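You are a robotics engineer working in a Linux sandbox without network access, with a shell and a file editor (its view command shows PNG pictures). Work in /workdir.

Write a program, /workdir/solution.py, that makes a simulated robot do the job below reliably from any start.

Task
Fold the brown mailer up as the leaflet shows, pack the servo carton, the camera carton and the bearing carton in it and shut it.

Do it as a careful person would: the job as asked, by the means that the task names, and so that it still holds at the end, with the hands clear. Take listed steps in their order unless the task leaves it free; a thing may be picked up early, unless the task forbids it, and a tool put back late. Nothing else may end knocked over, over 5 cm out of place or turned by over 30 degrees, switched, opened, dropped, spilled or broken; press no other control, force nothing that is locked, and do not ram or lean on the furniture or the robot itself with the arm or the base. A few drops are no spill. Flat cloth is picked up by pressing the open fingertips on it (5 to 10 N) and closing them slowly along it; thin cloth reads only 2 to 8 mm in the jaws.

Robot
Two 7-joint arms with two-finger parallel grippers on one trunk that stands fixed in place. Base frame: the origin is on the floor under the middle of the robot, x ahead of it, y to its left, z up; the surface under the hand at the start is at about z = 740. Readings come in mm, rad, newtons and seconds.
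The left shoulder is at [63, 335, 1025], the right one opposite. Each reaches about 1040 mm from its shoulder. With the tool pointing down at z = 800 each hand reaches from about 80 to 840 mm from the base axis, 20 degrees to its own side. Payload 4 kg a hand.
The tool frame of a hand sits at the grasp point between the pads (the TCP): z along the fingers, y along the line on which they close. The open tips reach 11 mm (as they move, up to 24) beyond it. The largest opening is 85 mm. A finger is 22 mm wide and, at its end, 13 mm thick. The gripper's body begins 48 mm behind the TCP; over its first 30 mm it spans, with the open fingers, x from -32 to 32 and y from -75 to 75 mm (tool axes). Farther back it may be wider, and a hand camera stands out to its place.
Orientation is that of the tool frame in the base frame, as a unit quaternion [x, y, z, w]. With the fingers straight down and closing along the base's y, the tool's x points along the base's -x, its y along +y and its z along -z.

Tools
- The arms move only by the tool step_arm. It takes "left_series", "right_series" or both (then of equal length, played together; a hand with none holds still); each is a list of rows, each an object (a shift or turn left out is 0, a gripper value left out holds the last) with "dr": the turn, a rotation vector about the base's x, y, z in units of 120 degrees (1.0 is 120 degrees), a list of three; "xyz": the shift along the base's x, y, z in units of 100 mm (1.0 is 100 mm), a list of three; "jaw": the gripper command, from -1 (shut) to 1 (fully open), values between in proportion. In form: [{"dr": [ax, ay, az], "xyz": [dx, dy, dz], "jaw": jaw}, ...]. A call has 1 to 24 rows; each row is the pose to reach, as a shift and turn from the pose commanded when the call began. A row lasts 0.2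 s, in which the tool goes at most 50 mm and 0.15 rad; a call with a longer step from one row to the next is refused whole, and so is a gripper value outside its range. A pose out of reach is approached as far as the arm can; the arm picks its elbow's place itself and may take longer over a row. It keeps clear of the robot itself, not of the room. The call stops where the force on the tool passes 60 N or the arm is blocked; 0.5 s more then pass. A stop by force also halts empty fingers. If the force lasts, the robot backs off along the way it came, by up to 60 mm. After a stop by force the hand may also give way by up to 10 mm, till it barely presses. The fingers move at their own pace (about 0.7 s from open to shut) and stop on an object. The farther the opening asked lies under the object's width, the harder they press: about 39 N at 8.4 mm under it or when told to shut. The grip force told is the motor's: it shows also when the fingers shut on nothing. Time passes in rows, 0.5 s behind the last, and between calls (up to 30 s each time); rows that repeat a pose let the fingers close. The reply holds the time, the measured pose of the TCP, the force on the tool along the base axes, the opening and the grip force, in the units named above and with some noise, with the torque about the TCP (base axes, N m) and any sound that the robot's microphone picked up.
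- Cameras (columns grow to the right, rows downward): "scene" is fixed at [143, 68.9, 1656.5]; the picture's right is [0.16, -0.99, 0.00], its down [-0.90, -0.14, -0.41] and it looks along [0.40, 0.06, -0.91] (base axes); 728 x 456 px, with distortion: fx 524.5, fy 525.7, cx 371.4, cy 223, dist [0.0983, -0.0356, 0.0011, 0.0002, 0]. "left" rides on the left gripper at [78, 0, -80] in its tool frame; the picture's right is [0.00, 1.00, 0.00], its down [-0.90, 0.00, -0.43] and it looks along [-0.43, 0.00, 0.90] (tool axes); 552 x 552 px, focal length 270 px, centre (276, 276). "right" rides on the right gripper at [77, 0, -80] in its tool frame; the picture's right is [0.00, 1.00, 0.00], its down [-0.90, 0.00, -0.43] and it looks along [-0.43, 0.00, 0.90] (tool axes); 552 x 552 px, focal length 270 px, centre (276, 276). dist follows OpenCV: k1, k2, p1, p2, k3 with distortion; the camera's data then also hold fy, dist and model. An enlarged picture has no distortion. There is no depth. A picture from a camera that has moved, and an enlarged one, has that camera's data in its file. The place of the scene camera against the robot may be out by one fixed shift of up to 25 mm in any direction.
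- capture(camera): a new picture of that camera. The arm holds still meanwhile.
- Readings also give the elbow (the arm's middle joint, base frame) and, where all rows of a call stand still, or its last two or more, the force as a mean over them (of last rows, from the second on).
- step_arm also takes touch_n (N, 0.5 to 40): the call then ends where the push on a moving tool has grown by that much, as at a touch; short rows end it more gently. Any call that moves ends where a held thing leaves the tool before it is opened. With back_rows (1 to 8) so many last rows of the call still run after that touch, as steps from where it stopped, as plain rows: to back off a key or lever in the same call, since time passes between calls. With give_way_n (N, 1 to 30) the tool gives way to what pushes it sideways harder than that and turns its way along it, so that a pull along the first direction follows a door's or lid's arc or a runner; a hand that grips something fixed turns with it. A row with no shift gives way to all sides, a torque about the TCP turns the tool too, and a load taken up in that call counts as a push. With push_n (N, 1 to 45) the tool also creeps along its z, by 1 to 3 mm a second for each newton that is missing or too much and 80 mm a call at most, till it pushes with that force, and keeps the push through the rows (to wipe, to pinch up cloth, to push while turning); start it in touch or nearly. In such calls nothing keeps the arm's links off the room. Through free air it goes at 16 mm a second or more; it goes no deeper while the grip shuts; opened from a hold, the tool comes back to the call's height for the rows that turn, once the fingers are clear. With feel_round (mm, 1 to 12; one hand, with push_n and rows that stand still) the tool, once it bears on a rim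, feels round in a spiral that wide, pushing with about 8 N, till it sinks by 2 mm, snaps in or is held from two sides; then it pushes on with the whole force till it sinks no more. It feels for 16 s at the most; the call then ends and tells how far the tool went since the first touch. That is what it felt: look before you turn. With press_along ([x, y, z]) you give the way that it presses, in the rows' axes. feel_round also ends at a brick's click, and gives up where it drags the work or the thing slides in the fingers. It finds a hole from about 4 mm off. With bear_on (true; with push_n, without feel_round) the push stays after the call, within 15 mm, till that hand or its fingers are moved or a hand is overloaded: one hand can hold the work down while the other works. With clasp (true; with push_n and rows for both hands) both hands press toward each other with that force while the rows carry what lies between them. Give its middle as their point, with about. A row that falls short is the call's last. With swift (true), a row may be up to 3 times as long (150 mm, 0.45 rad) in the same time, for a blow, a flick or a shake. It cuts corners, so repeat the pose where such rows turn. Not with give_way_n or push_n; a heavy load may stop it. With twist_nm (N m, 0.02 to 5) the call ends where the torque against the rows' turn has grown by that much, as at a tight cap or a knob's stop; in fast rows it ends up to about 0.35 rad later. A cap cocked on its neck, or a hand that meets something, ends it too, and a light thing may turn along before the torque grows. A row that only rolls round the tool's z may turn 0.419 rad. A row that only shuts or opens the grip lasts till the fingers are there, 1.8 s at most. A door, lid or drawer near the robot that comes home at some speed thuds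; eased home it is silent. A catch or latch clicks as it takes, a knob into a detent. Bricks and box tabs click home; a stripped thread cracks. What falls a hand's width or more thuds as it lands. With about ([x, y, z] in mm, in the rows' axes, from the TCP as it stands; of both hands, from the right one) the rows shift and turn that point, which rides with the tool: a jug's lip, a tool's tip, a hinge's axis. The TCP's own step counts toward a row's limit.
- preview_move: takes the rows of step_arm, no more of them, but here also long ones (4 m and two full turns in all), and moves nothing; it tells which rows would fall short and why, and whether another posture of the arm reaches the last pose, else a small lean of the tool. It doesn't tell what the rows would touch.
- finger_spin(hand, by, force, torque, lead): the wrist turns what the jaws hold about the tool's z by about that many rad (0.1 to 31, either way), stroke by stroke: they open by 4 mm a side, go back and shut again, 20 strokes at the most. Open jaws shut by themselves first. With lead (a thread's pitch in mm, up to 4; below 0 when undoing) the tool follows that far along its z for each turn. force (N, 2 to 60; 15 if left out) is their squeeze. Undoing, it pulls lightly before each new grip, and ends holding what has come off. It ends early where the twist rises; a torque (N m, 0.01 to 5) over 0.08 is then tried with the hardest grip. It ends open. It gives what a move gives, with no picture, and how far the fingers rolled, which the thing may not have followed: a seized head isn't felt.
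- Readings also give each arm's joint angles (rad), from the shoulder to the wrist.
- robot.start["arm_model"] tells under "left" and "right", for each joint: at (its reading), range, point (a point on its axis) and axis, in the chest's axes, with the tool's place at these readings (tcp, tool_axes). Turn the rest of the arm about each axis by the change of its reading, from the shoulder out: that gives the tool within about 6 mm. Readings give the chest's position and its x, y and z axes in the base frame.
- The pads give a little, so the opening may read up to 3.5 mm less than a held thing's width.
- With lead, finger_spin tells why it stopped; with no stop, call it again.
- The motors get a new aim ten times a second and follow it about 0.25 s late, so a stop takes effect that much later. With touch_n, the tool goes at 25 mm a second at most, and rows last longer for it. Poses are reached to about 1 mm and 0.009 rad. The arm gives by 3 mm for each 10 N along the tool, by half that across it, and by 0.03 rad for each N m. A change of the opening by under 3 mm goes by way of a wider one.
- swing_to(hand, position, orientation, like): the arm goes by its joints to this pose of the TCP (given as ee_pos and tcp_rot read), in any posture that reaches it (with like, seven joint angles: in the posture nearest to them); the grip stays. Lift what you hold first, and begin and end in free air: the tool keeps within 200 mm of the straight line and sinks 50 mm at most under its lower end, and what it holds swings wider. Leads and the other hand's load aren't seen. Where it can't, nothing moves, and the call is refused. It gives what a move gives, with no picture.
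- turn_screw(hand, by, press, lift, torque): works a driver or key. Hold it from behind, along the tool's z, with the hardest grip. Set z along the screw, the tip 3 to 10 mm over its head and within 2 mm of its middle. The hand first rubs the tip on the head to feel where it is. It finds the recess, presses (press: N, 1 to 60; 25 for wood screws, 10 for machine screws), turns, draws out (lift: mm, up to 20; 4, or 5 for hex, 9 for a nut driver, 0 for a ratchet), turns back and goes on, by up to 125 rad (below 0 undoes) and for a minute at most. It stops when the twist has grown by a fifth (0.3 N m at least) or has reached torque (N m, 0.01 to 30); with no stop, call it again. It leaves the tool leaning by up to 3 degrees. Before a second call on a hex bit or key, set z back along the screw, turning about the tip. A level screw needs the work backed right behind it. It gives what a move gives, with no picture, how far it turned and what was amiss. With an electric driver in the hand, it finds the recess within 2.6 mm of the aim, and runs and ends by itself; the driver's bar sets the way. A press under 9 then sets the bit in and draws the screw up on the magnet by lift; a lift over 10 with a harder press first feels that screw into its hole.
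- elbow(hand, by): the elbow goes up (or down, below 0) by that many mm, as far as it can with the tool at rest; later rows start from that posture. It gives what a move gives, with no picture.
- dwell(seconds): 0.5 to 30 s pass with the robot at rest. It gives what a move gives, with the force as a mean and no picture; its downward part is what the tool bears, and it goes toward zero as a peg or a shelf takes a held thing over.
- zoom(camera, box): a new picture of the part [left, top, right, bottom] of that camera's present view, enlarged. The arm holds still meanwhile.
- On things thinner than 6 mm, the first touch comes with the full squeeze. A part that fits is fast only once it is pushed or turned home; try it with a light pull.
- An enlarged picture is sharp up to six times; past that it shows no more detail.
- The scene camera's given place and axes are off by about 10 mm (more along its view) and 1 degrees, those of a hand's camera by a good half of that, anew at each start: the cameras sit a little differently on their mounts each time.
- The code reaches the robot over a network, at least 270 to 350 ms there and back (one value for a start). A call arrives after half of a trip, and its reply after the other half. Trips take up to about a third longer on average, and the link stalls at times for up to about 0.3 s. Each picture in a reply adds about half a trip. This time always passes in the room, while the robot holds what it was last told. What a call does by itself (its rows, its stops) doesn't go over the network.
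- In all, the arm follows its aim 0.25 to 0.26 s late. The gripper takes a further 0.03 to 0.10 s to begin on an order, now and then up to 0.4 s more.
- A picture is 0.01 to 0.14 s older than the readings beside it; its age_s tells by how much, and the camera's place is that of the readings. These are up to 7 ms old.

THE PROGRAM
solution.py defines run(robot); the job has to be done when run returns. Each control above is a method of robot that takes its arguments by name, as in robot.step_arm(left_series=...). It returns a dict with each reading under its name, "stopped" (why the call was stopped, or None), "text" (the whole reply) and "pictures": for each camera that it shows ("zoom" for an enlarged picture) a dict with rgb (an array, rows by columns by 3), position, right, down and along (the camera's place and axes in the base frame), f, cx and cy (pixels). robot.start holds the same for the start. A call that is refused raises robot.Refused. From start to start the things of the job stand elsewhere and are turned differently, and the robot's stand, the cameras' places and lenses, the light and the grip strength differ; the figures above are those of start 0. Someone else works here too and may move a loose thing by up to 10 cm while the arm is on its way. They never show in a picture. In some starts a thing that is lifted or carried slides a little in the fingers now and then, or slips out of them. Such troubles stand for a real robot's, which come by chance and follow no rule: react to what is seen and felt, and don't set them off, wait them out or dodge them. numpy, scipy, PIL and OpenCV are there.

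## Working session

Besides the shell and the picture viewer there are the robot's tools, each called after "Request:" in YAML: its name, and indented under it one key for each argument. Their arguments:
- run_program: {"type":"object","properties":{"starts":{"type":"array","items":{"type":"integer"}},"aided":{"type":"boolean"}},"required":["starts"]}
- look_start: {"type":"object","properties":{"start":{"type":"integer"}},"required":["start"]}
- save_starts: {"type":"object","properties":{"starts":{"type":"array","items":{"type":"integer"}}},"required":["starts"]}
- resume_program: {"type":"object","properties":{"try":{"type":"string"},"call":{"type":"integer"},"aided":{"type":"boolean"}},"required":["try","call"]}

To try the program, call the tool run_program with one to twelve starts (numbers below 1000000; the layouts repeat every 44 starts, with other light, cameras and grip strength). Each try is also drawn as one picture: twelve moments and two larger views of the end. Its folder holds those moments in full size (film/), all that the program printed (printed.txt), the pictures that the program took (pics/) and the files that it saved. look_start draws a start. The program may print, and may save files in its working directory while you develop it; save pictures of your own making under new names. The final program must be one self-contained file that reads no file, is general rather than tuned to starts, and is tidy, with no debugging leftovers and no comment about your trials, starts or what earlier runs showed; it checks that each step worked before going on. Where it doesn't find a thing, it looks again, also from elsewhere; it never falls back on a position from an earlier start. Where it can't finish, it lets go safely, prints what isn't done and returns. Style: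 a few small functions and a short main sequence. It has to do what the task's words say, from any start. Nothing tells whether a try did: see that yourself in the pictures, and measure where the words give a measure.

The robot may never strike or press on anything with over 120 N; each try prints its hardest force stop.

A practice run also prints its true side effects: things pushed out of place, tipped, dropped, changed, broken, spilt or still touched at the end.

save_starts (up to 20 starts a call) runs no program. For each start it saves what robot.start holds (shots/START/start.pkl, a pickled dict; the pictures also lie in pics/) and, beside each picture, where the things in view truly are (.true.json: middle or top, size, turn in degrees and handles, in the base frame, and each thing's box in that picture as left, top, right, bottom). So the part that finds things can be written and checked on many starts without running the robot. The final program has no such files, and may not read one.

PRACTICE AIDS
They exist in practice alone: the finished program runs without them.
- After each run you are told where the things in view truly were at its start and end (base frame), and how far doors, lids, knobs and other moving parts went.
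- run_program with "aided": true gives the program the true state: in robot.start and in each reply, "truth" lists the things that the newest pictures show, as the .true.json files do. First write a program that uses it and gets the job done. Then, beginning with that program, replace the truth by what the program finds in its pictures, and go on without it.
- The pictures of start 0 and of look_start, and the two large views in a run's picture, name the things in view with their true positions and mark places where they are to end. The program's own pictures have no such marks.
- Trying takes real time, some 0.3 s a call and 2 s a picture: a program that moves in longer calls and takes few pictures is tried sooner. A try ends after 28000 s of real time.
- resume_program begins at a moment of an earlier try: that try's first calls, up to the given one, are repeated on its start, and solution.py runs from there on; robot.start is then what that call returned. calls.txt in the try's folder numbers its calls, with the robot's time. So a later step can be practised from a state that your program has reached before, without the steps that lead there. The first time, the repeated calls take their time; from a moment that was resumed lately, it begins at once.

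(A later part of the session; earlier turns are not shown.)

```bash
cd /workdir; cat dev/src/c_hands.py dev/src/d_plan.py
```

```text
# ---------------------------------------------------------------- moving

ELBOW_OUT = [-.45, .5, -1.0, 1.5, .45, 1.4, 2.5]
ROLL_RANGE = (-197, 176)


def tip_length(gap):
    """How far the fingertips reach beyond the tool's origin."""
    return np.interp(gap, [0, 21, 43, 64, 85], [24.1, 24.1, 22, 17.9, 11.2])


def tool_axes(q):
    return turn((-q[4], q[3], 0)) @ turn((0, 0, q[5])) @ np.diag([1, -1, -1])


def wrist(q):
    return q[:3] - 334 * tool_axes(q)[:, 2]


def shoulder(side):
    return vec(60, 335 * side, 1025) - TABLE


def roll(side, q):
    """Roughly the angle of the wrist's last joint at this pose, but for whole turns."""
    x, y, _ = wrist(q) - shoulder(side)
    return side * (np.degrees(np.arctan2(y, x)) - q[5]) - 22


class Hand:
    """One arm, moved through fingertip poses."""

    def __init__(self, rig, name):
        self.rig, self.name, self.side = rig, name, SIDE[name]
        self.other = None
        self.bearing, self.post, self.taken_at = 0, None, None
        self.aim = pose(0, 0, 0, gap=min(self.reading('opening'), 85))
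        self.sync()

    def reading(self, key):
        return self.rig.reply[f'{self.name}_{key}']

    def force(self):
        return vec(*(self.rig.reply.get(f'{self.name}_mean force') or self.reading('wrist_force')))

    def is_free(self):
        return np.linalg.norm(self.force()) < 2.5

    def tool_frame(self, q):
        axes = tool_axes(q)
        return q[:3] + self.origin() - axes[:, 2] * tip_length(q[6]), axes

    def origin(self):
        return TABLE + self.rig.cameras[self.name].error[6:]

    def measured(self):
        axes = Rotation.from_quat(self.reading('tcp_rot')).as_matrix()
        back, gap = -axes[:, 2], self.aim[6]
        slant = max(np.hypot(*back[:2]), 1e-9)
        lean = back[:2] / slant * np.degrees(np.arctan2(slant, back[2]))
        x, y, _ = turn((-lean[1], lean[0], 0)).T @ axes[:, 0]
        tip = self.reading('ee_pos') - self.origin() - back * tip_length(gap)
        return pose(*tip, *lean, np.degrees(np.arctan2(y, x)), gap)

    def sync(self):
        self.aim = self.measured()

    def rows(self, way, mm):
        """The way cut into steps of at most so many mm."""
        rows, start = [], self.aim
        for end in way:
            end = pose(*end[:5], start[5] + wrap(end[5] - start[5]), end[6])
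            length = np.linalg.norm(self.tool_frame(end)[0] - self.tool_frame(start)[0])
            angle = np.hypot(*(end - start)[3:5]) + abs(end - start)[5]
            rows += list(np.linspace(start, end, int(max(length / mm, angle / 8)) + 2)[1:])
            start = end
        return rows

    def play(self, rows, **options):
        origin, axes = self.tool_frame(self.aim)
        series = [{'xyz': list((position - origin) / 100),
                   'dr': list(Rotation.from_matrix(turned @ axes.T).as_rotvec(degrees=True) / 120),
                   'jaw': float(np.clip(q[6] / 42.5 - 1, -1, 1))}
                  for q, (position, turned) in zip(rows, map(self.tool_frame, rows))]
        self.aim = rows[-1]
        return self.rig.call('step_arm', **{f'{self.name}_series': series}, **options)['stopped']

    def move(self, *way, mm=45, rest=0, sync=True):
        """Goes through the poses and rests for so many rows. With sync off, the way goes on
        from the pose last asked for, which keeps up a push."""
        if sync and self.is_free():
            self.sync()
        rows = self.rows(way, mm)
        rows += rows[-1:] * rest
        stops = 0
        while rows:
            some, rows = rows[:24], rows[24:]
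            why = self.play(some)
            if why:
                self.sync()
                stops += 1
                row = re.search(r'row (\d+)', why)
                if stops > 3 or not row or not ('held thing' in why or self.other.name in why):
                    raise Failed(f'the {self.name} hand was {why}')
                self.other.keep_bearing()
                rows = self.rows(some[int(row.group(1)) - 1:] + rows, 45)
        if self.is_free() and abs(wrap(self.measured() - self.aim)).max() > 4:
            self.sync()

    def placed(self, q):
        """A pose that is given in the mailer's frame, mirrored for the right hand."""
        return self.rig.mailer.at(*(q * vec(1, self.side, 1, 1, self.side, self.side, 1)))

    def work(self, *way, sync=False, **options):
        self.move(*map(self.placed, way), sync=sync, **options)

    def rise(self, height):
        self.sync()
        self.move(self.aim + shift(z=max(height - self.aim[2], 0)))

    def travel(self, q, height=0):
        """Goes to a pose by way of this height, rolling whichever way round the wrist allows."""
        self.sync()
        height = max(height, q[2])
        start, end = self.aim + shift(z=max(height - self.aim[2], 0)), q + shift(z=height - q[2])
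        end[5] = start[5] + wrap(end[5] - start[5])
        joint = np.degrees(self.reading('joint angles')[6])
        ahead = joint + wrap(roll(self.side, start) - joint) + roll(self.side, end) - roll(self.side, start)
        if not ROLL_RANGE[0] < ahead < ROLL_RANGE[1]:
            end[5] += 360 * self.side * np.sign(ahead)
        self.move(*np.linspace(start, end, 4), q)
        if abs(wrap(self.measured() - q))[:6].max() > 6:
            raise Failed(f'the {self.name} hand falls short of its aim')

    def swing(self, q):
        """Goes to a pose in free air with the elbow out, however the arm was wound before."""
        position, axes = self.tool_frame(q)
        self.rig.call('swing_to', hand=self.name, position=list(position), like=ELBOW_OUT,
                      orientation=list(Rotation.from_matrix(axes).as_quat()))
        self.sync()

    def bear(self, force):
        """Presses down and keeps pressing while the other hand works."""
        self.play([self.aim] * 6, push_n=force, press_along=[0, 0, -1], bear_on=True)
        self.bearing = force

    def keep_bearing(self):
        if self.bearing and self.force()[2] < .6 * self.bearing:
            self.sync()
            self.bear(self.bearing)

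    def let_go(self):
        """Takes the fingers straight up from what they press on."""
        if self.bearing:
            self.bearing, self.post = 0, None
            self.rig.call('step_arm', **{f'{self.name}_series': [{'xyz': [0, 0, .4]}]})
            self.sync()

    def view(self):
        return self.rig.view(self.name)


class Rig:
    """The robot, its newest readings and what it knows of the mailer."""

    def __init__(self, robot):
        self.robot, self.reply = robot, robot.start
        self.cameras = {name: Camera() for name in ('left', 'right', 'scene')}
        self.left, self.right = self.hands = Hand(self, 'left'), Hand(self, 'right')
        self.left.other, self.right.other = self.right, self.left
        self.mailer, self.cartons, self.table = Mailer(0, 0, 0), {}, None
        self.clicks = 0

    def call(self, tool, **arguments):
        try:
            reply = getattr(self.robot, tool)(**arguments)
        except self.robot.Refused as why:
            raise Failed(f'{tool} was refused: {why}') from None
        if 'left_ee_pos' in reply:
            self.reply = reply
        self.clicks += 'click' in reply['text']
        return reply

    def wait(self, seconds):
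        self.call('dwell', seconds=seconds)

    def view(self, camera):
        return View(self.call('capture', camera=camera)['pictures'][camera], self.cameras[camera])


# ---------------------------------------------------------------- choosing where to work

def strain(side, poses, spots):
    """By how many mm these poses in the mailer's frame lie beyond an arm's easy reach."""
    wrists = place([wrist(pose(*q)) for q in poses], spots)
    reach = np.linalg.norm(wrists - shoulder(side), axis=-1)
    return np.max([265 - reach, reach - 700, 175 - wrists[..., 0], 0 * reach], 0).max(-1)


class Table:
    """Where things can stand on the mat, and where the blank has room, which is also off its front edge."""

    def __init__(self, mat, front):
        self.mat = filled(mat, 21)
        self.support = depth_in(self.mat)
        self.room = depth_in(self.mat | (abs(MAP[..., 0] - (front + 180) / 2) < (front - 140) / 2))
        self.sides_place = place_for_sides(self)
        self.back_place = place_for_back(self, self.sides_place)

    @staticmethod
    def lack(depth, points, spots):
        """By how many mm these points in the mailer's frame lack 8 mm of this support or room."""
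        found = read(depth, cells(place([(x, y, 0) for x, y in points], np.reshape(spots, (-1, 3)))), True)
        return np.maximum(8 - found, 0).max(1)


BLANK_CORNERS = [(x, s * y) for s in (1, -1) for x, y in (
    (-112, 100), (-94, 132), (-46, 213), (0, 214), (46, 213), (120, 130), (187, 129), (260, 66), (266, 0))]


def place_for_sides(table):
    """Where the sides are folded and the mailer is packed and shut."""
    spots = grid(range(430, 530, 5), range(60, 280, 5), (8, 12, 16))
    cost = (table.lack(table.support, [(-52, 87), (-52, -87), (-24, 238), (-24, -238)], spots)
            + table.lack(table.room, [(50, 214), (50, -214), (150, 130), (150, -130), (130, 0)], spots)
            + strain(1, [(33, 82, 15, -37)], spots)
            + strain(-1, [(19, -10, 80, -8), (-9, 16, 80, -8), (94, -15, 150, 0, -22), (-22, -15, 124, 0, -8)], spots)
            + table.lack(table.support, [(-60, -345), (60, -345)], spots) * .15
            + abs(spots - (465, 145, 12)) @ (.08, .03, .3))
    return spots[cost.argmin()]


def place_for_back(table, near):
    """Where the back wall is raised, which needs room beyond the tuck."""
    spots = grid(range(320, 480, 5), range(40, 290, 10), range(0, 50, 5))
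    cost = (table.lack(table.support, [(-45, 87), (-45, -87), (-30, -190), (300, -30), (300, 50)], spots)
            + table.lack(table.room, BLANK_CORNERS, spots)
            + strain(1, [(284, 10, 0), (-98, 15, 108, -26)], spots)
            + strain(-1, [(5, -10, 0), (0, -190, 0, 0, -25)], spots)
            + abs(spots - (430, near[1], 5)) @ (.03, .05, .1))
    return spots[cost.argmin()]


def way_between(table, start, end):
    """Places through which the blank gets from one place to another, brushing against the least."""
    def way(bow, turning):
        share = np.linspace(0, 1, 13)[:, None]
        middles = np.array([place([(60, 0, 0)], spot)[0, :2] for spot in (start, end)])
        middle = middles[0] + share * (middles[1] - middles[0]) + sin(180 * share) * bow
        yaw = start[2] + share * turning
        return np.hstack([middle - 60 * np.hstack([cos(yaw), sin(yaw)]), yaw])

    def cost(option):
        spots = way(*option)
        return (table.lack(table.room, BLANK_CORNERS, spots).sum() + table.lack(table.support, [(30, 0)], spots).sum()
                + strain(-1, [(-53, 0, 50)], spots).max() + .05 * np.hypot(*option[0]) + .2 * abs(option[1]))

    short = wrap(end[2] - start[2])
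    bows = grid(range(-100, 61, 20), range(-100, 101, 20))
    return way(*min(itertools.product(bows, (short, short - 360 * np.sign(short))), key=cost))


def roles_for_front(rig):
    """The hand that folds the front wall, and how far to its own side the other holds the blank."""
    def cost(option):
        hand, y = option
        s, spot = np.sign(y), rig.mailer.spot
        apart = [hand.side * (work[1] - hold[1]) for work, hold in (
            place([(-100, -30 * s, 0), (30, 20 * s, 0)], spot), place([(-20, -45 * s, 0), (0, y, 0)], spot))]
        return (strain(hand.side, [(-130, -30 * s, 0), (15, -45 * s, 25)], spot)
                + strain(-hand.side, [(30, 20 * s, 0), (0, y, 0)], spot)
                + rig.table.lack(rig.table.support, [(-40, y * 1.05), (40, y * 1.05)], spot)[0]
                + .3 * np.maximum(60 - vec(*apart), 0).sum() - .05 * abs(y))
    hand, y = min(itertools.product(rig.hands, (180, -180, 135, -135)), key=cost)
    return hand, -hand.side * y


def parking(table, cartons, spots):
    """New places for the cartons that lie where the blank goes on these spots or the hands work."""
    blank = np.array([(x, y, 0) for x, y in BLANK_CORNERS[:9] + BLANK_CORNERS[:8:-1]])
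    hands = (place(grid((-170, -110), (-50, 50), [0])[[0, 1, 3, 2]], spots[0]),
             place(grid((-100, 100), (-245, 245), [0])[[0, 1, 3, 2]], spots[-1]))
    clear = -depth_in(patches([*place(blank, spots), *hands]))
    reach = np.linalg.norm(MAP + (0, 0, 345) - shoulder(-1), axis=2)
    ease = np.min([clear - 40, table.support - 28, 700 - reach, reach - 280, MAP[..., 0] - 230], 0)
    places, moves = {name: carton.spot for name, carton in cartons.items()}, {}
    for name in sorted(places, key=lambda name: ease.flat[distance_to(places[name]).argmin()]):
        here = distance_to(places[name])
        apart = np.min([distance_to(spot) for other, spot in places.items() if other != name], 0) - 80
        if min(apart.flat[here.argmin()], clear.flat[here.argmin()] - 40, 700 - reach.flat[here.argmin()]) < 0:
            best = (np.minimum(np.minimum(ease, apart), 12) - .02 * here).argmax()
            places[name] = moves[name] = MAP.reshape(-1, 3)[best]
    return moves
```

```bash
cd /workdir; cat dev/src/e_look.py dev/src/f_cartons.py
```

```text
# ---------------------------------------------------------------- finding things

def home(hand):
    return pose(360, 130 + 230 * hand.side, 280, gap=85)


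def views_around(hand):
    """Pictures of the table from three sides."""
    s, views = hand.side, []
    for q in (pose(420, 130 + 110 * s, 150, 0, 25 * s, 180, 85), pose(430, 130 - 20 * s, 230, 0, 0, -90 * s, 85),
              pose(520, 130 + 150 * s, 260, -15, 0, 0, 85)):
        hand.travel(q)
        views.append(hand.view())
    hand.travel(pose(*home(hand)[:5], -90 * s, 85))
    hand.travel(home(hand))
    return views


def survey(rig):
    """Finds the blank, calibrates the cameras on it, and maps the mat."""
    rig.cameras = {name: Camera() for name in rig.cameras}
    for hand in rig.hands:
        hand.swing(home(hand))
    views = [rig.view('scene'), *views_around(rig.left), *views_around(rig.right)]
    mailer = rig.mailer = Mailer(0, 0, 0)
    mailer.spot = search(views[0:1] + views[2::3], mailer,
                         grid(range(220, 660, 12), range(-100, 420, 12), range(-180, 180, 6)))
    if fit(views, mailer, list(rig.cameras.values()), (24, 20, 14, 14, 8, 8, 4, 3, 3))[0] < .7:
        raise Failed('the blank is not found')
    learn_casts(views, mailer)
    rig.table = Table(*mat_seen(views, mailer))


def locate(rig, views, spot):
    """Takes the mailer's place from these views if they show it well near this spot."""
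    trial = Mailer(*spot, rig.mailer.angles)
    trial.doubt = rig.mailer.doubt
    matched, doubt = fit(views, trial)
    if matched < .5 or doubt > 2.5:
        return False
    rig.mailer.spot, rig.mailer.angles = trial.spot, trial.angles
    return True


def look(rig, views):
    """Updates the mailer's place: from the first view if that will do, else by a search in all cameras."""
    if not locate(rig, views[:1], rig.mailer.spot):
        views = views + [rig.view(name) for name, camera in rig.cameras.items()
                         if camera not in [view.camera for view in views]]
        spots = rig.mailer.spot + grid(range(-120, 121, 8), range(-120, 121, 8), range(-32, 33, 4))
        if not locate(rig, views, search(views, rig.mailer, spots)):
            raise Failed('the mailer is not seen')


def approach(hand, q, height=0):
    """Brings the hand over a pose in the mailer's frame, and looks where the mailer is now."""
    rig, q = hand.rig, q + shift(z=max(height - q[2], 0))
    before = rig.mailer.spot
    hand.travel(hand.placed(q))
    look(rig, [hand.view()])
    if not rig.mailer.near(before, 20, 6):
        raise Failed('the mailer has been moved')
    if not rig.mailer.near(before, 3, 1):
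        hand.work(q)


def confirm(hand, crease, usual, least):
    """Looks at a crease that has been folded; fails if it stands at less than the least angle."""
    rig = hand.rig
    views = [hand.view(), hand.other.view(), rig.view('scene')]
    rig.mailer.expect({crease: likeliest_angle(views, rig.mailer, crease, usual)}, 5)
    look(rig, views)
    if rig.mailer.angles[crease] < least:
        raise Failed(f'the {crease} crease stands at {rig.mailer.angles[crease]:.0f} degrees')


def seek_carton(hand, name, views):
    """Updates a carton's place from these views, or else from further ones."""
    rig = hand.rig
    carton = find_carton(views, rig.mailer, name, rig.table.support > -30)
    for x, y in ((360, -100), (480, -200), (480, 100), (330, 200)):
        if carton is None:
            hand.travel(pose(x, y, 280, gap=85))
            carton = find_carton([hand.view()], rig.mailer, name, rig.table.support > -30)
    if carton is None:
        raise Failed(f'the {name} carton is not found')
    rig.cartons[name] = carton


# ---------------------------------------------------------------- handling the cartons

def direction_to(hand, spot):
    x, y = spot[:2] - shoulder(hand.side)[:2]
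    return np.degrees(np.arctan2(y, x))


def grip_on(hand, name, any_side):
    """The easiest pose in which to grip a carton; its gap is the carton's width there."""
    def cost(option):
        quarter, lean = option
        off = wrap(yaw + 90 * quarter - direction_to(hand, vec(x, y)))
        return abs(off + 20) + lean + 4 * strain(hand.side, [grip(*option)], (0, 0, 0))

    def grip(quarter, lean):
        return Frame(x, y, yaw + 90 * quarter).at(0, 0, height - 10.5, -lean, gap=(width, length)[quarter % 2])

    length, width, height = CARTONS[name]
    x, y, yaw = hand.rig.cartons[name].spot
    quarters = range(0, 4, 1 if any_side or length == width else 2)
    return grip(*min(itertools.product(quarters, (8, 16, 24, 32) if any_side else [8]), key=cost))


def check_grip(hand, name):
    if abs(hand.reading('opening') - hand.taken_at[6]) > 4:
        raise Failed(f'the {name} carton is not in the fingers')


def pick(hand, name, any_side=False):
    """Takes a carton up, once it is seen to lie still from high up and from close above."""
    cartons, still = hand.rig.cartons, 0
    for _ in range(8):
        before = cartons[name].spot
        hand.travel(with_gap(grip_on(hand, name, any_side), 85) + shift(z=30 if still else 85))
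        seek_carton(hand, name, [hand.view()])
        still = still + 1 if cartons[name].near(before, 12, 360) else 0
        if still == 2:
            break
    else:
        raise Failed(f'the {name} carton does not stay in its place')
    grip = grip_on(hand, name, any_side)
    hand.travel(with_gap(grip, grip[6] + 18) + shift(z=25))
    hand.move(with_gap(grip, grip[6] + 18), mm=10)
    hand.taken_at = grip
    hand.move(with_gap(grip, grip[6] - 10), rest=3)
    hand.rise(grip[2] + 75)
    check_grip(hand, name)


def set_down(hand, q):
    """Lowers the held carton to this pose and lets go of it."""
    width = hand.reading('opening')
    hand.move(with_gap(q, width - 10) + shift(z=10), mm=20)
    hand.move(with_gap(q, width - 10), mm=4)
    hand.taken_at = None
    hand.move(with_gap(q, width + 5), rest=2, sync=False)
    hand.rise(36)


def park(hand, name, spot):
    pick(hand, name, any_side=True)
    z, lean = hand.taken_at[2] + .5, np.hypot(*hand.taken_at[3:5])
    q = Frame(*spot[:2], direction_to(hand, spot) - 15).at(0, 0, z, -lean, gap=hand.aim[6])
    hand.travel(q + shift(z=35), 60)
    check_grip(hand, name)
    set_down(hand, q)
    hand.rise(90)
    hand.rig.cartons[name] = Frame(*spot)


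def make_room(rig):
    """Moves the cartons that lie where the mailer is to go."""
    hand, table = rig.right, rig.table
    for _ in range(5):
        go_home(hand)
        views = [hand.view()]
        for name in CARTONS:
            seek_carton(hand, name, views)
        ways = [way_between(table, *ends) for ends in ((rig.mailer.spot, table.back_place),
                                                       (table.back_place, table.sides_place))]
        moves = parking(table, rig.cartons, np.vstack(ways))
        if not moves:
            return
        for name, spot in moves.items():
            park(hand, name, spot)
    raise Failed('the cartons stay in the way')


PACKING = {'camera': ((18, -10, 2.5), (18, 32, -9)),
           'bearing': ((-9, 16, 2.5), (-19, -18, 19)),
           'servo': ((4, 5, 9.5), None)}


def pack(hand, name):
    """Sets a carton down in the mailer's middle, where the fingers have room, and slides it aside."""
    rig, mailer = hand.rig, hand.rig.mailer
    (x, y, lift), slide = PACKING[name]
    gate = pose(-20, 220, 85, -8)
    retire(hand.other)
    pick(hand, name)
    held = hand.aim[6]
    hand.travel(hand.placed(with_gap(gate, held)))
    approach(hand, pose(-20, -y, 85, -8, gap=held))
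    check_grip(hand, name)
    hand.move(mailer.at(min(x, 0), y, 72, -8, gap=held), mailer.at(x, y, 45, -8, gap=held), mm=20)
    set_down(hand, mailer.at(x, y, hand.taken_at[2] + lift, -8))
    if slide:
        x, start, end = slide
        back = end + 3 * np.sign(start - end)
        hand.move(mailer.at(x, start, 30, -4), rest=1)
        hand.move(mailer.at(x, start, 9, -4), mailer.at(x, end, 9, -4), mm=8, rest=1)
        hand.move(mailer.at(x, back, 9, -4), mailer.at(x, back, 30, -4))
    hand.move(mailer.at(-15, 0, 100, -8))
    hand.move(mailer.at(-15, 0, 100, -8, gap=60), rest=1)
    view = hand.view()
    hand.work(gate)
    carton = find_carton([view], mailer, name, patches([place(grid((-40, 40), (-70, 70), [0])[[0, 1, 3, 2]], mailer.spot)]))
    if carton is None:
        raise Failed(f'the {name} carton is not in the mailer')
    rig.cartons[name] = carton
```

```bash
cd /workdir; cat dev/src/g_fold.py dev/src/h_main.py dev/debug.py
```

```text
# ---------------------------------------------------------------- folding

def retire(hand):
    """Takes a hand out of the other's way, to the side of the mailer."""
    hand.let_go()
    q = hand.placed(pose(-20, 220, 140, 0, 10))
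    if abs(wrap(hand.aim - q))[:6].max() > 15:
        hand.travel(q)


def hold(hand, post, height, force=24):
    """Holds the mailer down with the fingertips at this pose."""
    if not np.array_equal(hand.post, post):
        hand.let_go()
        approach(hand, post, height)
        hand.work(post + shift(z=8), mm=25, sync=True)
        hand.work(post, mm=4)
        hand.bear(force)
        hand.post = post
    hand.keep_bearing()


def hold_floor(hand):
    if not hand.bearing:
        retire(hand.other)
    hold(hand, pose(-3, 15, 5, 0, 15), 130)


def hold_ridge(hand, x):
    if not hand.bearing:
        retire(hand.other)
        retire(hand)
        hand.travel(hand.placed(pose(-25, 220, 140, 0, 18, 90, 30)))
        approach(hand, pose(-25, 105, 100, 0, 18, 90, 30))
        hand.work(pose(-25, 93, 69, 0, 18, 90, 30), mm=25)
    hold(hand, pose(x, 93, 61, 0, 18, 90, 30), 69, 20)


def lift_edge(hand, edge, out, length, azimuth):
    """Bends a flat panel up by pushing its free edge toward its crease and raising it along an arc."""
    def arc(angle, push):
        inward = length * (1 - cos(angle)) + push * cos(angle) - 11
        height = (length - .3 * push) * sin(angle) - sink * max(cos(2 * angle), 0)
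        return pose(*(edge - vec(*out) * inward), height, azimuth=azimuth)

    push, sink = 5, 1.5
    approach(hand, arc(0, -7), 90)
    hand.work(arc(0, -7) + shift(z=7), mm=25, sync=True)
    hand.work(arc(0, -7), mm=2, rest=2)
    for _ in range(5):
        hand.work(arc(0, push), mm=4, rest=3)
        against, bearing = hand.force()[:2] @ hand.rig.mailer.along(out[0], out[1] * hand.side), hand.force()[2]
        if against > 12 and bearing > 1.5:
            break
        push += np.clip(14 - against, 0, 7) / 1.2
        sink += np.clip(4 - bearing, 0, 3) / 2
    hand.work(*[arc(angle, push) for angle in range(3, 61, 3)])
    hand.work(arc(60, -5), arc(30, -25))


def raise_front(rig):
    """Lifts the front wall's edge, then sweeps the wall well past upright so that it stays up."""
    def sweep(angle):
        x = 62 + 46 * cos(angle) + sin(angle) + 15 * max(cos(angle), 0)
        return pose(-x, 45 * s, 1 + 46 * sin(angle) - cos(angle))

    hand, y = roles_for_front(rig)
    s = np.sign(y)
    if rig.mailer.angles['front'] < 20:
        hold(hand.other, pose(30, 20 * s, 2, azimuth=0, gap=70), 90)
        lift_edge(hand, (-112, 30 * s), (-1, 0), 61, 180)
        confirm(hand, 'front', 25, 20)
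    hold(hand.other, pose(0, y, 2, azimuth=90 * s, gap=65), 45)
    approach(hand, sweep(22) + shift(x=-8), 60)
    hand.work(sweep(22) + shift(x=-8), mm=25, sync=True)
    hand.work(*map(sweep, range(24, 143, 6)), rest=2)
    hand.work(sweep(144), sweep(152))
    rig.wait(15)
    hand.work(*map(sweep, (140, 125, 110, 95, 80, 70)))
    hand.rise(105)
    confirm(hand, 'front', 85, 78)
    for hand in rig.hands:
        go_home(hand)


def go_home(hand):
    hand.let_go()
    hand.travel(home(hand), 250)


def carry(hand, spot):
    """Drags the mailer by its front wall to this place, a quarter turn at a time."""
    rig = hand.rig
    for _ in range(5):
        if rig.mailer.near(spot, 15, 4):
            return
        go_home(hand.other)
        way = way_between(rig.table, rig.mailer.spot, spot)
        way = [Frame(*step) for step in way if abs(step[2] - way[0, 2]) < 100]
        s = min((1, -1), key=lambda s: abs(wrap(roll(hand.side, way[len(way) // 2].at(-53, 0, 42, azimuth=90 * s)))))
        pinch = pose(-53, -35 * s, 42, azimuth=90 * s)
        mirrored = pinch * (1, hand.side, 1, 1, 1, hand.side, 1)
        approach(hand, with_gap(mirrored, 45), 100)
        hand.work(with_gap(mirrored, 45), mm=25, sync=True)
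        hand.work(mirrored, rest=3)
        hand.work(mirrored + shift(z=8))
        hand.move(*[step.at(*pinch + shift(z=8)) for step in way[1:]], way[-1].at(*pinch), mm=20, sync=False)
        hand.move(way[-1].at(*with_gap(pinch, 30)), rest=2)
        hand.rise(110)
        rig.mailer.spot = way[-1].spot
        look(rig, [hand.view()])
    raise Failed('the mailer does not stay where it is put')


def raise_back(hand):
    """Lifts the tuck, pinches it and swings the lid with the back wall well past upright."""
    def arc(angle, gap=0):
        lean = -np.clip((angle - 85) / 2.2, 0, 26)
        radius = 160.2 + np.interp(angle, [0, 10, 45], [0, 2, 0])
        return pose(51 + radius * cos(angle) + 27 * sin(lean), 15, 1 + radius * sin(angle) + 27 * cos(lean),
                    lean, 0, -90, gap)

    rig = hand.rig
    if rig.mailer.angles['tuck'] < 18:
        hold(hand.other, pose(5, 10, 2, gap=70), 90)
        hand.travel(hand.placed(pose(260, 130, 110)))
        lift_edge(hand, (266, 10), (1, 0), 54.6, 180)
        confirm(hand, 'tuck', 28, 18)
        hand.travel(hand.placed(pose(238, 100, 100, 0, 0, -90, 60)))
    hold(hand.other, pose(0, 190, 6.6, 0, 25, -90, 65), 90)
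    approach(hand, pose(238, 15, 11, 0, 0, -90, 60), 100)
    hand.work(pose(238, 15, 11, 0, 0, -90, 60), mm=25, sync=True)
    hand.work(arc(0, 60), mm=5)
    hand.work(arc(0), rest=3)
    hand.work(*map(arc, (3, 6, 9, 12, 16, *range(20, 143, 7), 144, 149)))
    rig.wait(20)
    hand.work(*map(arc, range(132, 84, -7)))
    hand.work(arc(86, 60), rest=2, sync=True)
    hand.rise(245)
    rig.mailer.expect({'lid': 4, 'tuck': 0, 'left wing': 0, 'right wing': 0}, 3)
    confirm(hand, 'back', 82, 74)
    for hand in rig.hands:
        go_home(hand)


def fold_ear(hand, wall):
    """Sweeps the ear of the front or back wall in over the floor with a leaning finger."""
    def sweep(angle, off=1):
        out, inward = vec(0, 1), vec(-s * sin(82), 0)
        x, y = ((s * 54, 92.6) + (30 * cos(angle) + off * sin(angle)) * out
                + (30 * sin(angle) - off * cos(angle)) * inward)
        return pose(x + s * 11 * np.clip(3 * cos(angle), -1, 1), y, 17, 0, 45)

    s, crease = 1 if wall == 'back' else -1, f'{hand.name} {wall} ear'
    hold_floor(hand.other)
    approach(hand, sweep(0, 19) + shift(y=50), 110)
    hand.work(sweep(0, 19) + shift(y=50, z=30), sweep(0, 19), sync=True)
    hand.work(*map(sweep, np.linspace(0, 155, 20)))
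    hand.rig.wait(8)
    hand.work(*map(sweep, np.linspace(155, 90, 5)), sweep(90, 36))
    hand.work(sweep(90, 36) + shift(y=40, z=50), sync=True)
    hand.rig.mailer.expect({wall: 76}, 5)
    confirm(hand, crease, 88, 55)


def square_walls(hand):
    """Pushes the front and back walls upright again, as folding the ears leans them out."""
    def tip(x, y, z):
        return pose(x, y, z, 0, 45)

    hold_floor(hand.other)
    approach(hand, tip(-88, 72, 90))
    hand.work(tip(-88, 72, 40), sync=True)
    hand.work(tip(-61, 72, 40), mm=6, rest=1)
    hand.work(tip(-88, 72, 40), tip(-88, 170, 70), tip(125, 190, 110), tip(125, 112, 110), sync=True)
    hand.work(tip(54, 112, 110), mm=10, rest=1, sync=True)
    hand.work(tip(100, 112, 110), tip(100, 190, 110), mm=15, sync=True)
    hand.rig.mailer.expect({'front': 86}, 3)
    retire(hand)
    confirm(hand, 'back', 83, 77)


def raise_side(hand):
    """Lifts the side's inner wall, pinches it and pulls the outer wall up by it."""
    def arc(angle, gap=0):
        ridge = (angle + 90) / 2
        return pose(-10, 87.2 + 60.6 * cos(angle) + 5.4 * cos(ridge), 29 + 58.6 * sin(angle) + 5.4 * sin(ridge),
                    gap=gap)

    hold_floor(hand.other)
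    if hand.rig.mailer.angles[f'{hand.name} inner'] < 18:
        lift_edge(hand, (-24, 212), (0, 1), 61.5, -90)
        confirm(hand, f'{hand.name} inner', 25, 18)
    approach(hand, pose(-10, 181, 11, gap=70), 70)
    hand.work(pose(-10, 181, 11, gap=70), mm=25, sync=True)
    hand.work(arc(0, 70), mm=5)
    hand.work(arc(0), rest=3)
    hand.work(*map(arc, range(5, 91, 5)), rest=2)
    hand.work(arc(75), arc(60), arc(60, 50), rest=2)
    hand.rise(140)
    retire(hand)
    confirm(hand, f'{hand.name} outer', 42, 30)


def roll_side(hand):
    """Pushes the side upright, and rolls the inner wall over the ears with one finger while
    the other backs the outer wall."""
    def fork(out, z, lean, gap=0):
        return pose(-8, 87.2 + out + gap / 2 * cos(lean), z - gap / 2 * sin(lean), 0, lean, gap=gap)

    def rolled(angle):
        lean, behind = np.interp(angle, [60, 90, 135, 170], [40, 30, 15, 0]), np.interp(angle, [40, 60], [11.3, 0])
        out = -5.4 * sin(angle / 2) - 35 * sin(angle) + cos(angle) + behind * cos(lean)
        z = 61.6 + 5.4 * cos(angle / 2) + 35 * cos(angle) + sin(angle) - behind * sin(lean)
        room = np.interp(angle, [90, 135], [9, 1.5])
        return fork(out, z, lean, np.interp(angle, [15, 55], [0, 1]) * (room - out) / cos(lean))

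    approach(hand, fork(135, 50, 40), 150)
    hand.work(fork(135, 50, 40), sync=True)
    hand.work(*[fork(10 + 101 * cos(angle), 101 * sin(angle) - 7, 40) for angle in range(35, 91, 5)], rest=1)
    hand.work(*map(rolled, np.linspace(4, 180, 48)), rest=1)
    hand.work(with_gap(rolled(180), 0), rest=3)


def lock_side(hand):
    """Rolls the side in, then presses its ridge down and squeezes it till the tab clicks into the floor."""
    def astride(x, z, lean, gap):
        return pose(x, 88.2 - gap / 2, z, lean, gap=gap)

    rig, clicks = hand.rig, hand.rig.clicks
    hold_floor(hand.other)
    roll_side(hand)
    hand.work(astride(-8, 28, 0, 16), astride(33, 32, -37, 16), astride(33, 22, -37, 12), rest=2)
    z = 14
    for force in (16, 22, 28):
        hand.work(astride(33, z, -37, 12), mm=2, rest=2)
        while hand.force()[2] < force and z > -2:
            z -= 3
            hand.work(astride(33, z, -37, 12), mm=2, rest=2)
        hand.work(astride(33, z, -37, 0) + shift(y=-3.7), rest=3)
        hand.work(astride(33, z, -37, 14), rest=3)
        rig.wait(1)
        if rig.clicks > clicks:
            break
    hand.work(astride(33, 30, -37, 20), astride(-8, 90, 0, 30))
    retire(hand)
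    rig.mailer.expect({f'{hand.name} ridge': 86, f'{hand.name} inner': 94}, 1)
    confirm(hand, f'{hand.name} outer', 90, 82)


# ---------------------------------------------------------------- shutting

def bend_flap(hand, tip, creases, last, seconds=0):
    """Bends a flap of the upright lid forward with one finger while the other backs the lid.
    tip gives the pose from the rear pad's x, its distance beyond the crease and the gap;
    creases are the x to which the lid gives way as the flap goes over."""
    def push(angle):
        pad = (np.interp(angle, [20, 45, 100, 130], creases) - 38 * sin(angle)
               + np.interp(angle, [75, 100, 130], [11.3, 0, -3]))
        gap = np.interp(angle, [20, 60], [0, 1]) * (creases[-1] + np.interp(angle, [100, 140], [12, 1]) - pad)
        return tip(pad + gap, 38 * cos(angle) + sin(angle), gap)

    hand.travel(hand.placed(tip(creases[-1] + 48, 85, 0)))
    hand.work(tip(creases[-1] + 48, 38, 0))
    hand.work(*map(push, np.linspace(0, last, last // 4)), rest=1)
    if seconds:
        hand.rig.wait(seconds)
    hand.work(*map(push, np.linspace(last - 8, last * .45, 10)), tip(creases[-1] + 20, 80, 50))


def fold_tuck(hand):
    hold_ridge(hand.other, 4)
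    approach(hand, pose(20, 120, 246, azimuth=-90))
    bend_flap(hand, lambda x, beyond, gap: pose(x - gap / 2, 10, 161 + beyond, 0, 0, -90, gap), (50, 42, 47, 60), 112)
    hand.travel(hand.placed(pose(20, 200, 240, 0, 40, -90)))
    confirm(hand, 'tuck', 52, 25)


def fold_wing(hand):
    hold_ridge(hand.other, 4 if hand.side > 0 else -15)
    approach(hand, pose(20, 200, 140, 0, 60, -90))
    bend_flap(hand, lambda x, beyond, gap: pose(x - gap / 2, 83.2 + beyond, 105, 0, 60, -90, gap),
              (48, 45, 53, 57), 174, .5)
    retire(hand)
    confirm(hand, f'{hand.name} wing', 92, 50)


def shut(hand):
    """Tips the lid forward, guides the tuck in behind the front wall and presses the lid down."""
    def on_lid(slope, along, lean, gap, off=1, tilt=8):
        x = 55 - along * cos(slope) + off * sin(slope) - gap / 2 * cos(lean)
        z = 61.6 + along * sin(slope) + off * cos(slope) + gap / 2 * sin(lean) + 11 * sin(tilt)
        return pose(x, 15, z, lean, tilt, -90, gap)

    def behind(slope, off=1):
        return on_lid(slope, 88, 0, 0, off + 11.3 * sin(slope), np.interp(slope, [45, 80], [8, 22]))

    rig = hand.rig
    hold_ridge(hand.other, -15)
    approach(hand, pose(20, 160, 230, 0, 22, -90))
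    hand.travel(hand.placed(behind(96, 17)), 230)
    hand.work(*map(behind, np.linspace(96, 43, 14)), on_lid(37, 99, 0, 0), rest=1)
    hand.work(on_lid(43, 89, 0, 46), rest=3)
    hand.work(on_lid(43, 70, -12, 36), mm=3, rest=1)
    hand.work(*[on_lid(slope, 70, slope - 55, 36) for slope in range(41, 22, -2)], rest=1)
    hand.work(on_lid(22, 70, -10, 50), on_lid(20, 70, 0, 60), mm=4, rest=1)
    hand.work(*[on_lid(slope, 70, 0, 60) for slope in np.linspace(20, -3, 9)], rest=2)
    rig.wait(5)
    hand.rise(110)
    hand.travel(hand.placed(pose(-82, 30, 50, azimuth=-90)), 110)
    hand.work(pose(-61, 30, 50, azimuth=-90), mm=4, rest=2)
    hand.work(pose(-82, 30, 50, azimuth=-90), pose(-82, 30, 110, azimuth=-90))
    retire(hand.other)
    retire(hand)
    rig.mailer.expect({'front': 90, 'back': 88, 'tuck': 88}, 2)
    confirm(hand, 'lid', 92, 83)


# ---------------------------------------------------------------- the job

def back_off(rig):
    """Puts a held carton back, opens the fingers, draws both hands off the work and takes them home."""
    for hand in sorted(rig.hands, key=lambda hand: hand.bearing):
        hand.let_go()
        if hand.taken_at is not None and hand.reading('opening') > hand.aim[6] + 4:
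            hand.travel(with_gap(hand.taken_at, hand.aim[6]) + shift(z=35), 230)
            set_down(hand, hand.taken_at + shift(z=1))
        hand.taken_at = None
        hand.sync()
        q = with_gap(hand.aim, min(hand.reading('opening') + 12, 85))
        hand.move(q, rest=2)
        hand.move(q - shift(*tool_axes(q)[:, 2] * np.clip(200 - q[2], 0, 50)), mm=20)
        hand.rise(250)
        hand.swing(home(hand))


def attempt(rig, step, arguments):
    """Does a step; where it fails, backs off, looks anew and tries again."""
    for tries_left in (3, 2, 1, 0):
        try:
            return step(*arguments)
        except Failed as why:
            print(f'{step.__name__}: {why}')
            back_off(rig)
            if not tries_left:
                raise


def move_to(rig, which):
    carry(rig.right, getattr(rig.table, which))


def list_steps(rig):
    left, right = rig.hands
    return [
        (survey, rig), (make_room, rig), (raise_front, rig),
        (make_room, rig), (move_to, rig, 'back_place'), (raise_back, left), (move_to, rig, 'sides_place'),
        (fold_ear, left, 'back'), (fold_ear, left, 'front'), (fold_ear, right, 'back'), (fold_ear, right, 'front'),
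        (square_walls, right), (raise_side, right), (raise_side, left), (lock_side, left), (lock_side, right),
        *[(pack, right, name) for name in PACKING],
        (fold_tuck, left), (fold_wing, left), (fold_wing, right), (shut, right),
        (go_home, left), (go_home, right)]


def run(robot):
    rig = Rig(robot)
    steps = list_steps(rig)
    for number, (step, *arguments) in enumerate(steps):
        try:
            attempt(rig, step, arguments)
        except Failed:
            print('Not done:', ', '.join(step.__name__ for step, *_ in steps[number:]))
            return
    print('The mailer is folded, packed and shut.')


# ================================================================ DEBUG
import pickle, base64, zlib, time
np.set_printoptions(precision=1, suppress=True, linewidth=200)
class D: n = 0; truth = {}; cur = []; rig = None; states = {}
def log(*a):
    with open('log.txt', 'a') as f: print('#%d' % D.n, *a, file=f)
_call = Rig.call
def call(self, tool, **kw):
    D.n += 1
    r = _call(self, tool, **kw)
    for t in r.get('truth') or []: D.truth[t['name']] = t | {'n': D.n}
    if r.get('stopped') and 'held thing' not in r['stopped']: log('STOP', r['stopped'][:100], *[local(h) for h in self.hands])
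    elif r.get('stopped'): log('held-stop')
    for l in r['text'].split('\n'):
        if 'heard' in l: log('HEARD', l[:100])
    return r
Rig.call = call
def local(h):
    m = h.rig.mailer; q = h.measured(); return '%s F%s' % (place([(*(q[:2] - m.spot[:2]), q[2])], (0, 0, -m.spot[2]))[0].round().astype(int), h.force().round().astype(int))
def tname(c):
    c = {'front': 'front wall', 'back': 'back wall', 'tuck': 'tuck flap'}.get(c, c)
    return 'brown mailer ' + c.replace('wing', 'lid wing').replace('outer', 'outer wall').replace('inner', 'inner wall').replace('ridge', 'wall top')
def short(c): return ''.join(w[0] for w in c.split()).upper() + ('' if ' ' in c else c[1])
def tspot():
    t = D.truth.get('brown mailer')
    return None if t is None else vec(*t['centre'][:2], wrap(t['yaw'] + 90))
def angles(rig):
    out = []
    for c in CREASES:
        t = D.truth.get(tname(c)); e = rig.mailer.angles[c]
        if t and D.n - t['n'] < 4 and (abs(t['now']) > 2.5 or abs(e) > 2.5): out.append('%s %.0f/%.0f' % (short(c), t['now'], e))
    return ' '.join(out)
_fit = fit
def fit(views, mailer, *a):
    q = _fit(views, mailer, *a); t = tspot()
    log('  fit', len(views), 'm %.2f d %.1f' % q, mailer.spot, '' if t is None else 'err %s %s' % (wrap(mailer.spot - t), '' if D.n - D.truth['brown mailer']['n'] < 3 else 'old'))
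    D.fits.append((D.n, [(k, v.picture.get('file')) for v in views for k, c in D.rig.cameras.items() if c is v.camera], t, dict(mailer.angles), dict(mailer.doubt), mailer.spot))
    return q
D.fits = []
_confirm = confirm
def confirm(hand, crease, *a):
    try: _confirm(hand, crease, *a)
    finally: log(' confirm', crease, '%.0f' % hand.rig.mailer.angles[crease], '|', angles(hand.rig))
_find = find_carton
def find_carton(views, mailer, name, within):
    c = _find(views, mailer, name, within); t = D.truth.get(name + ' carton')
    log('  carton', name, c and c.spot, 'err', c and t and np.r_[c.spot[:2] - t['centre'][:2], wrap(c.spot[2] - t['yaw'], 90 if name == 'camera' else 180)],
        t and tspot() is not None and ('in', place([(*(t['centre'][:2] - tspot()[:2]), t['centre'][2] - 740)], (0, 0, -tspot()[2]))[0], t.get('tilt')))
    return c
def state(rig):
    return dict(cams={k: (c.error, c.cast) for k, c in rig.cameras.items()}, m=(rig.mailer.spot, dict(rig.mailer.angles), dict(rig.mailer.doubt)),
                cartons={k: c.spot for k, c in rig.cartons.items()}, table=rig.table and dict(vars(rig.table)),
                hands=[(h.bearing, h.post, h.aim) for h in rig.hands])
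def restore(rig, s):
    for k, (e, c) in s['cams'].items(): rig.cameras[k].error, rig.cameras[k].cast = e, c
    rig.mailer.spot, rig.mailer.angles, rig.mailer.doubt = s['m']
    rig.cartons = {k: Frame(*v) for k, v in s['cartons'].items()}
    rig.table = Table.__new__(Table); vars(rig.table).update(s['table'])
    for h, v in zip(rig.hands, s['hands']): h.bearing, h.post, h.aim = v
_steps = list_steps
def list_steps(rig):
    D.rig = rig; steps = _steps(rig); D.steps = steps
    if RESUME: D.n = RESUME[0]; restore(rig, pickle.loads(zlib.decompress(base64.b64decode(RESUME[1]))))
    D.k = FIRST
    return steps[FIRST:LAST]
_attempt = attempt
def attempt(rig, step, arguments, *a):
    log('STEP', D.k, step.__name__, *[getattr(a, 'name', a) for a in arguments if a is not rig], 't=%.0f' % rig.reply['clock'], time.strftime('%H:%M:%S'))
    if D.k: open('state%02d.pk' % D.k, 'wb').write(zlib.compress(pickle.dumps((D.n, state(rig)))))
    D.k += 1
    _attempt(rig, step, arguments, *a)
    if step is survey: log('places', rig.table.back_place, rig.table.sides_place, *[c.error for c in rig.cameras.values()])
_back = back_off
def back_off(rig):
    import sys
    log('FAILED', str(sys.exc_info()[1])[:150], *[local(h) for h in rig.hands], *[np.degrees(h.reading('joint angles')).round() for h in rig.hands])
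    D.fails = getattr(D, 'fails', 0) + 1
    if D.fails > MAXFAIL:
        rig.view('scene'); log('angles', angles(rig)); raise StopIteration
    _back(rig)
_run = run
def run(robot):
    try: _run(robot)
    except StopIteration: print('debug stop')
    log('END t=%.0f' % D.rig.reply['clock'], time.strftime('%H:%M:%S'))
```

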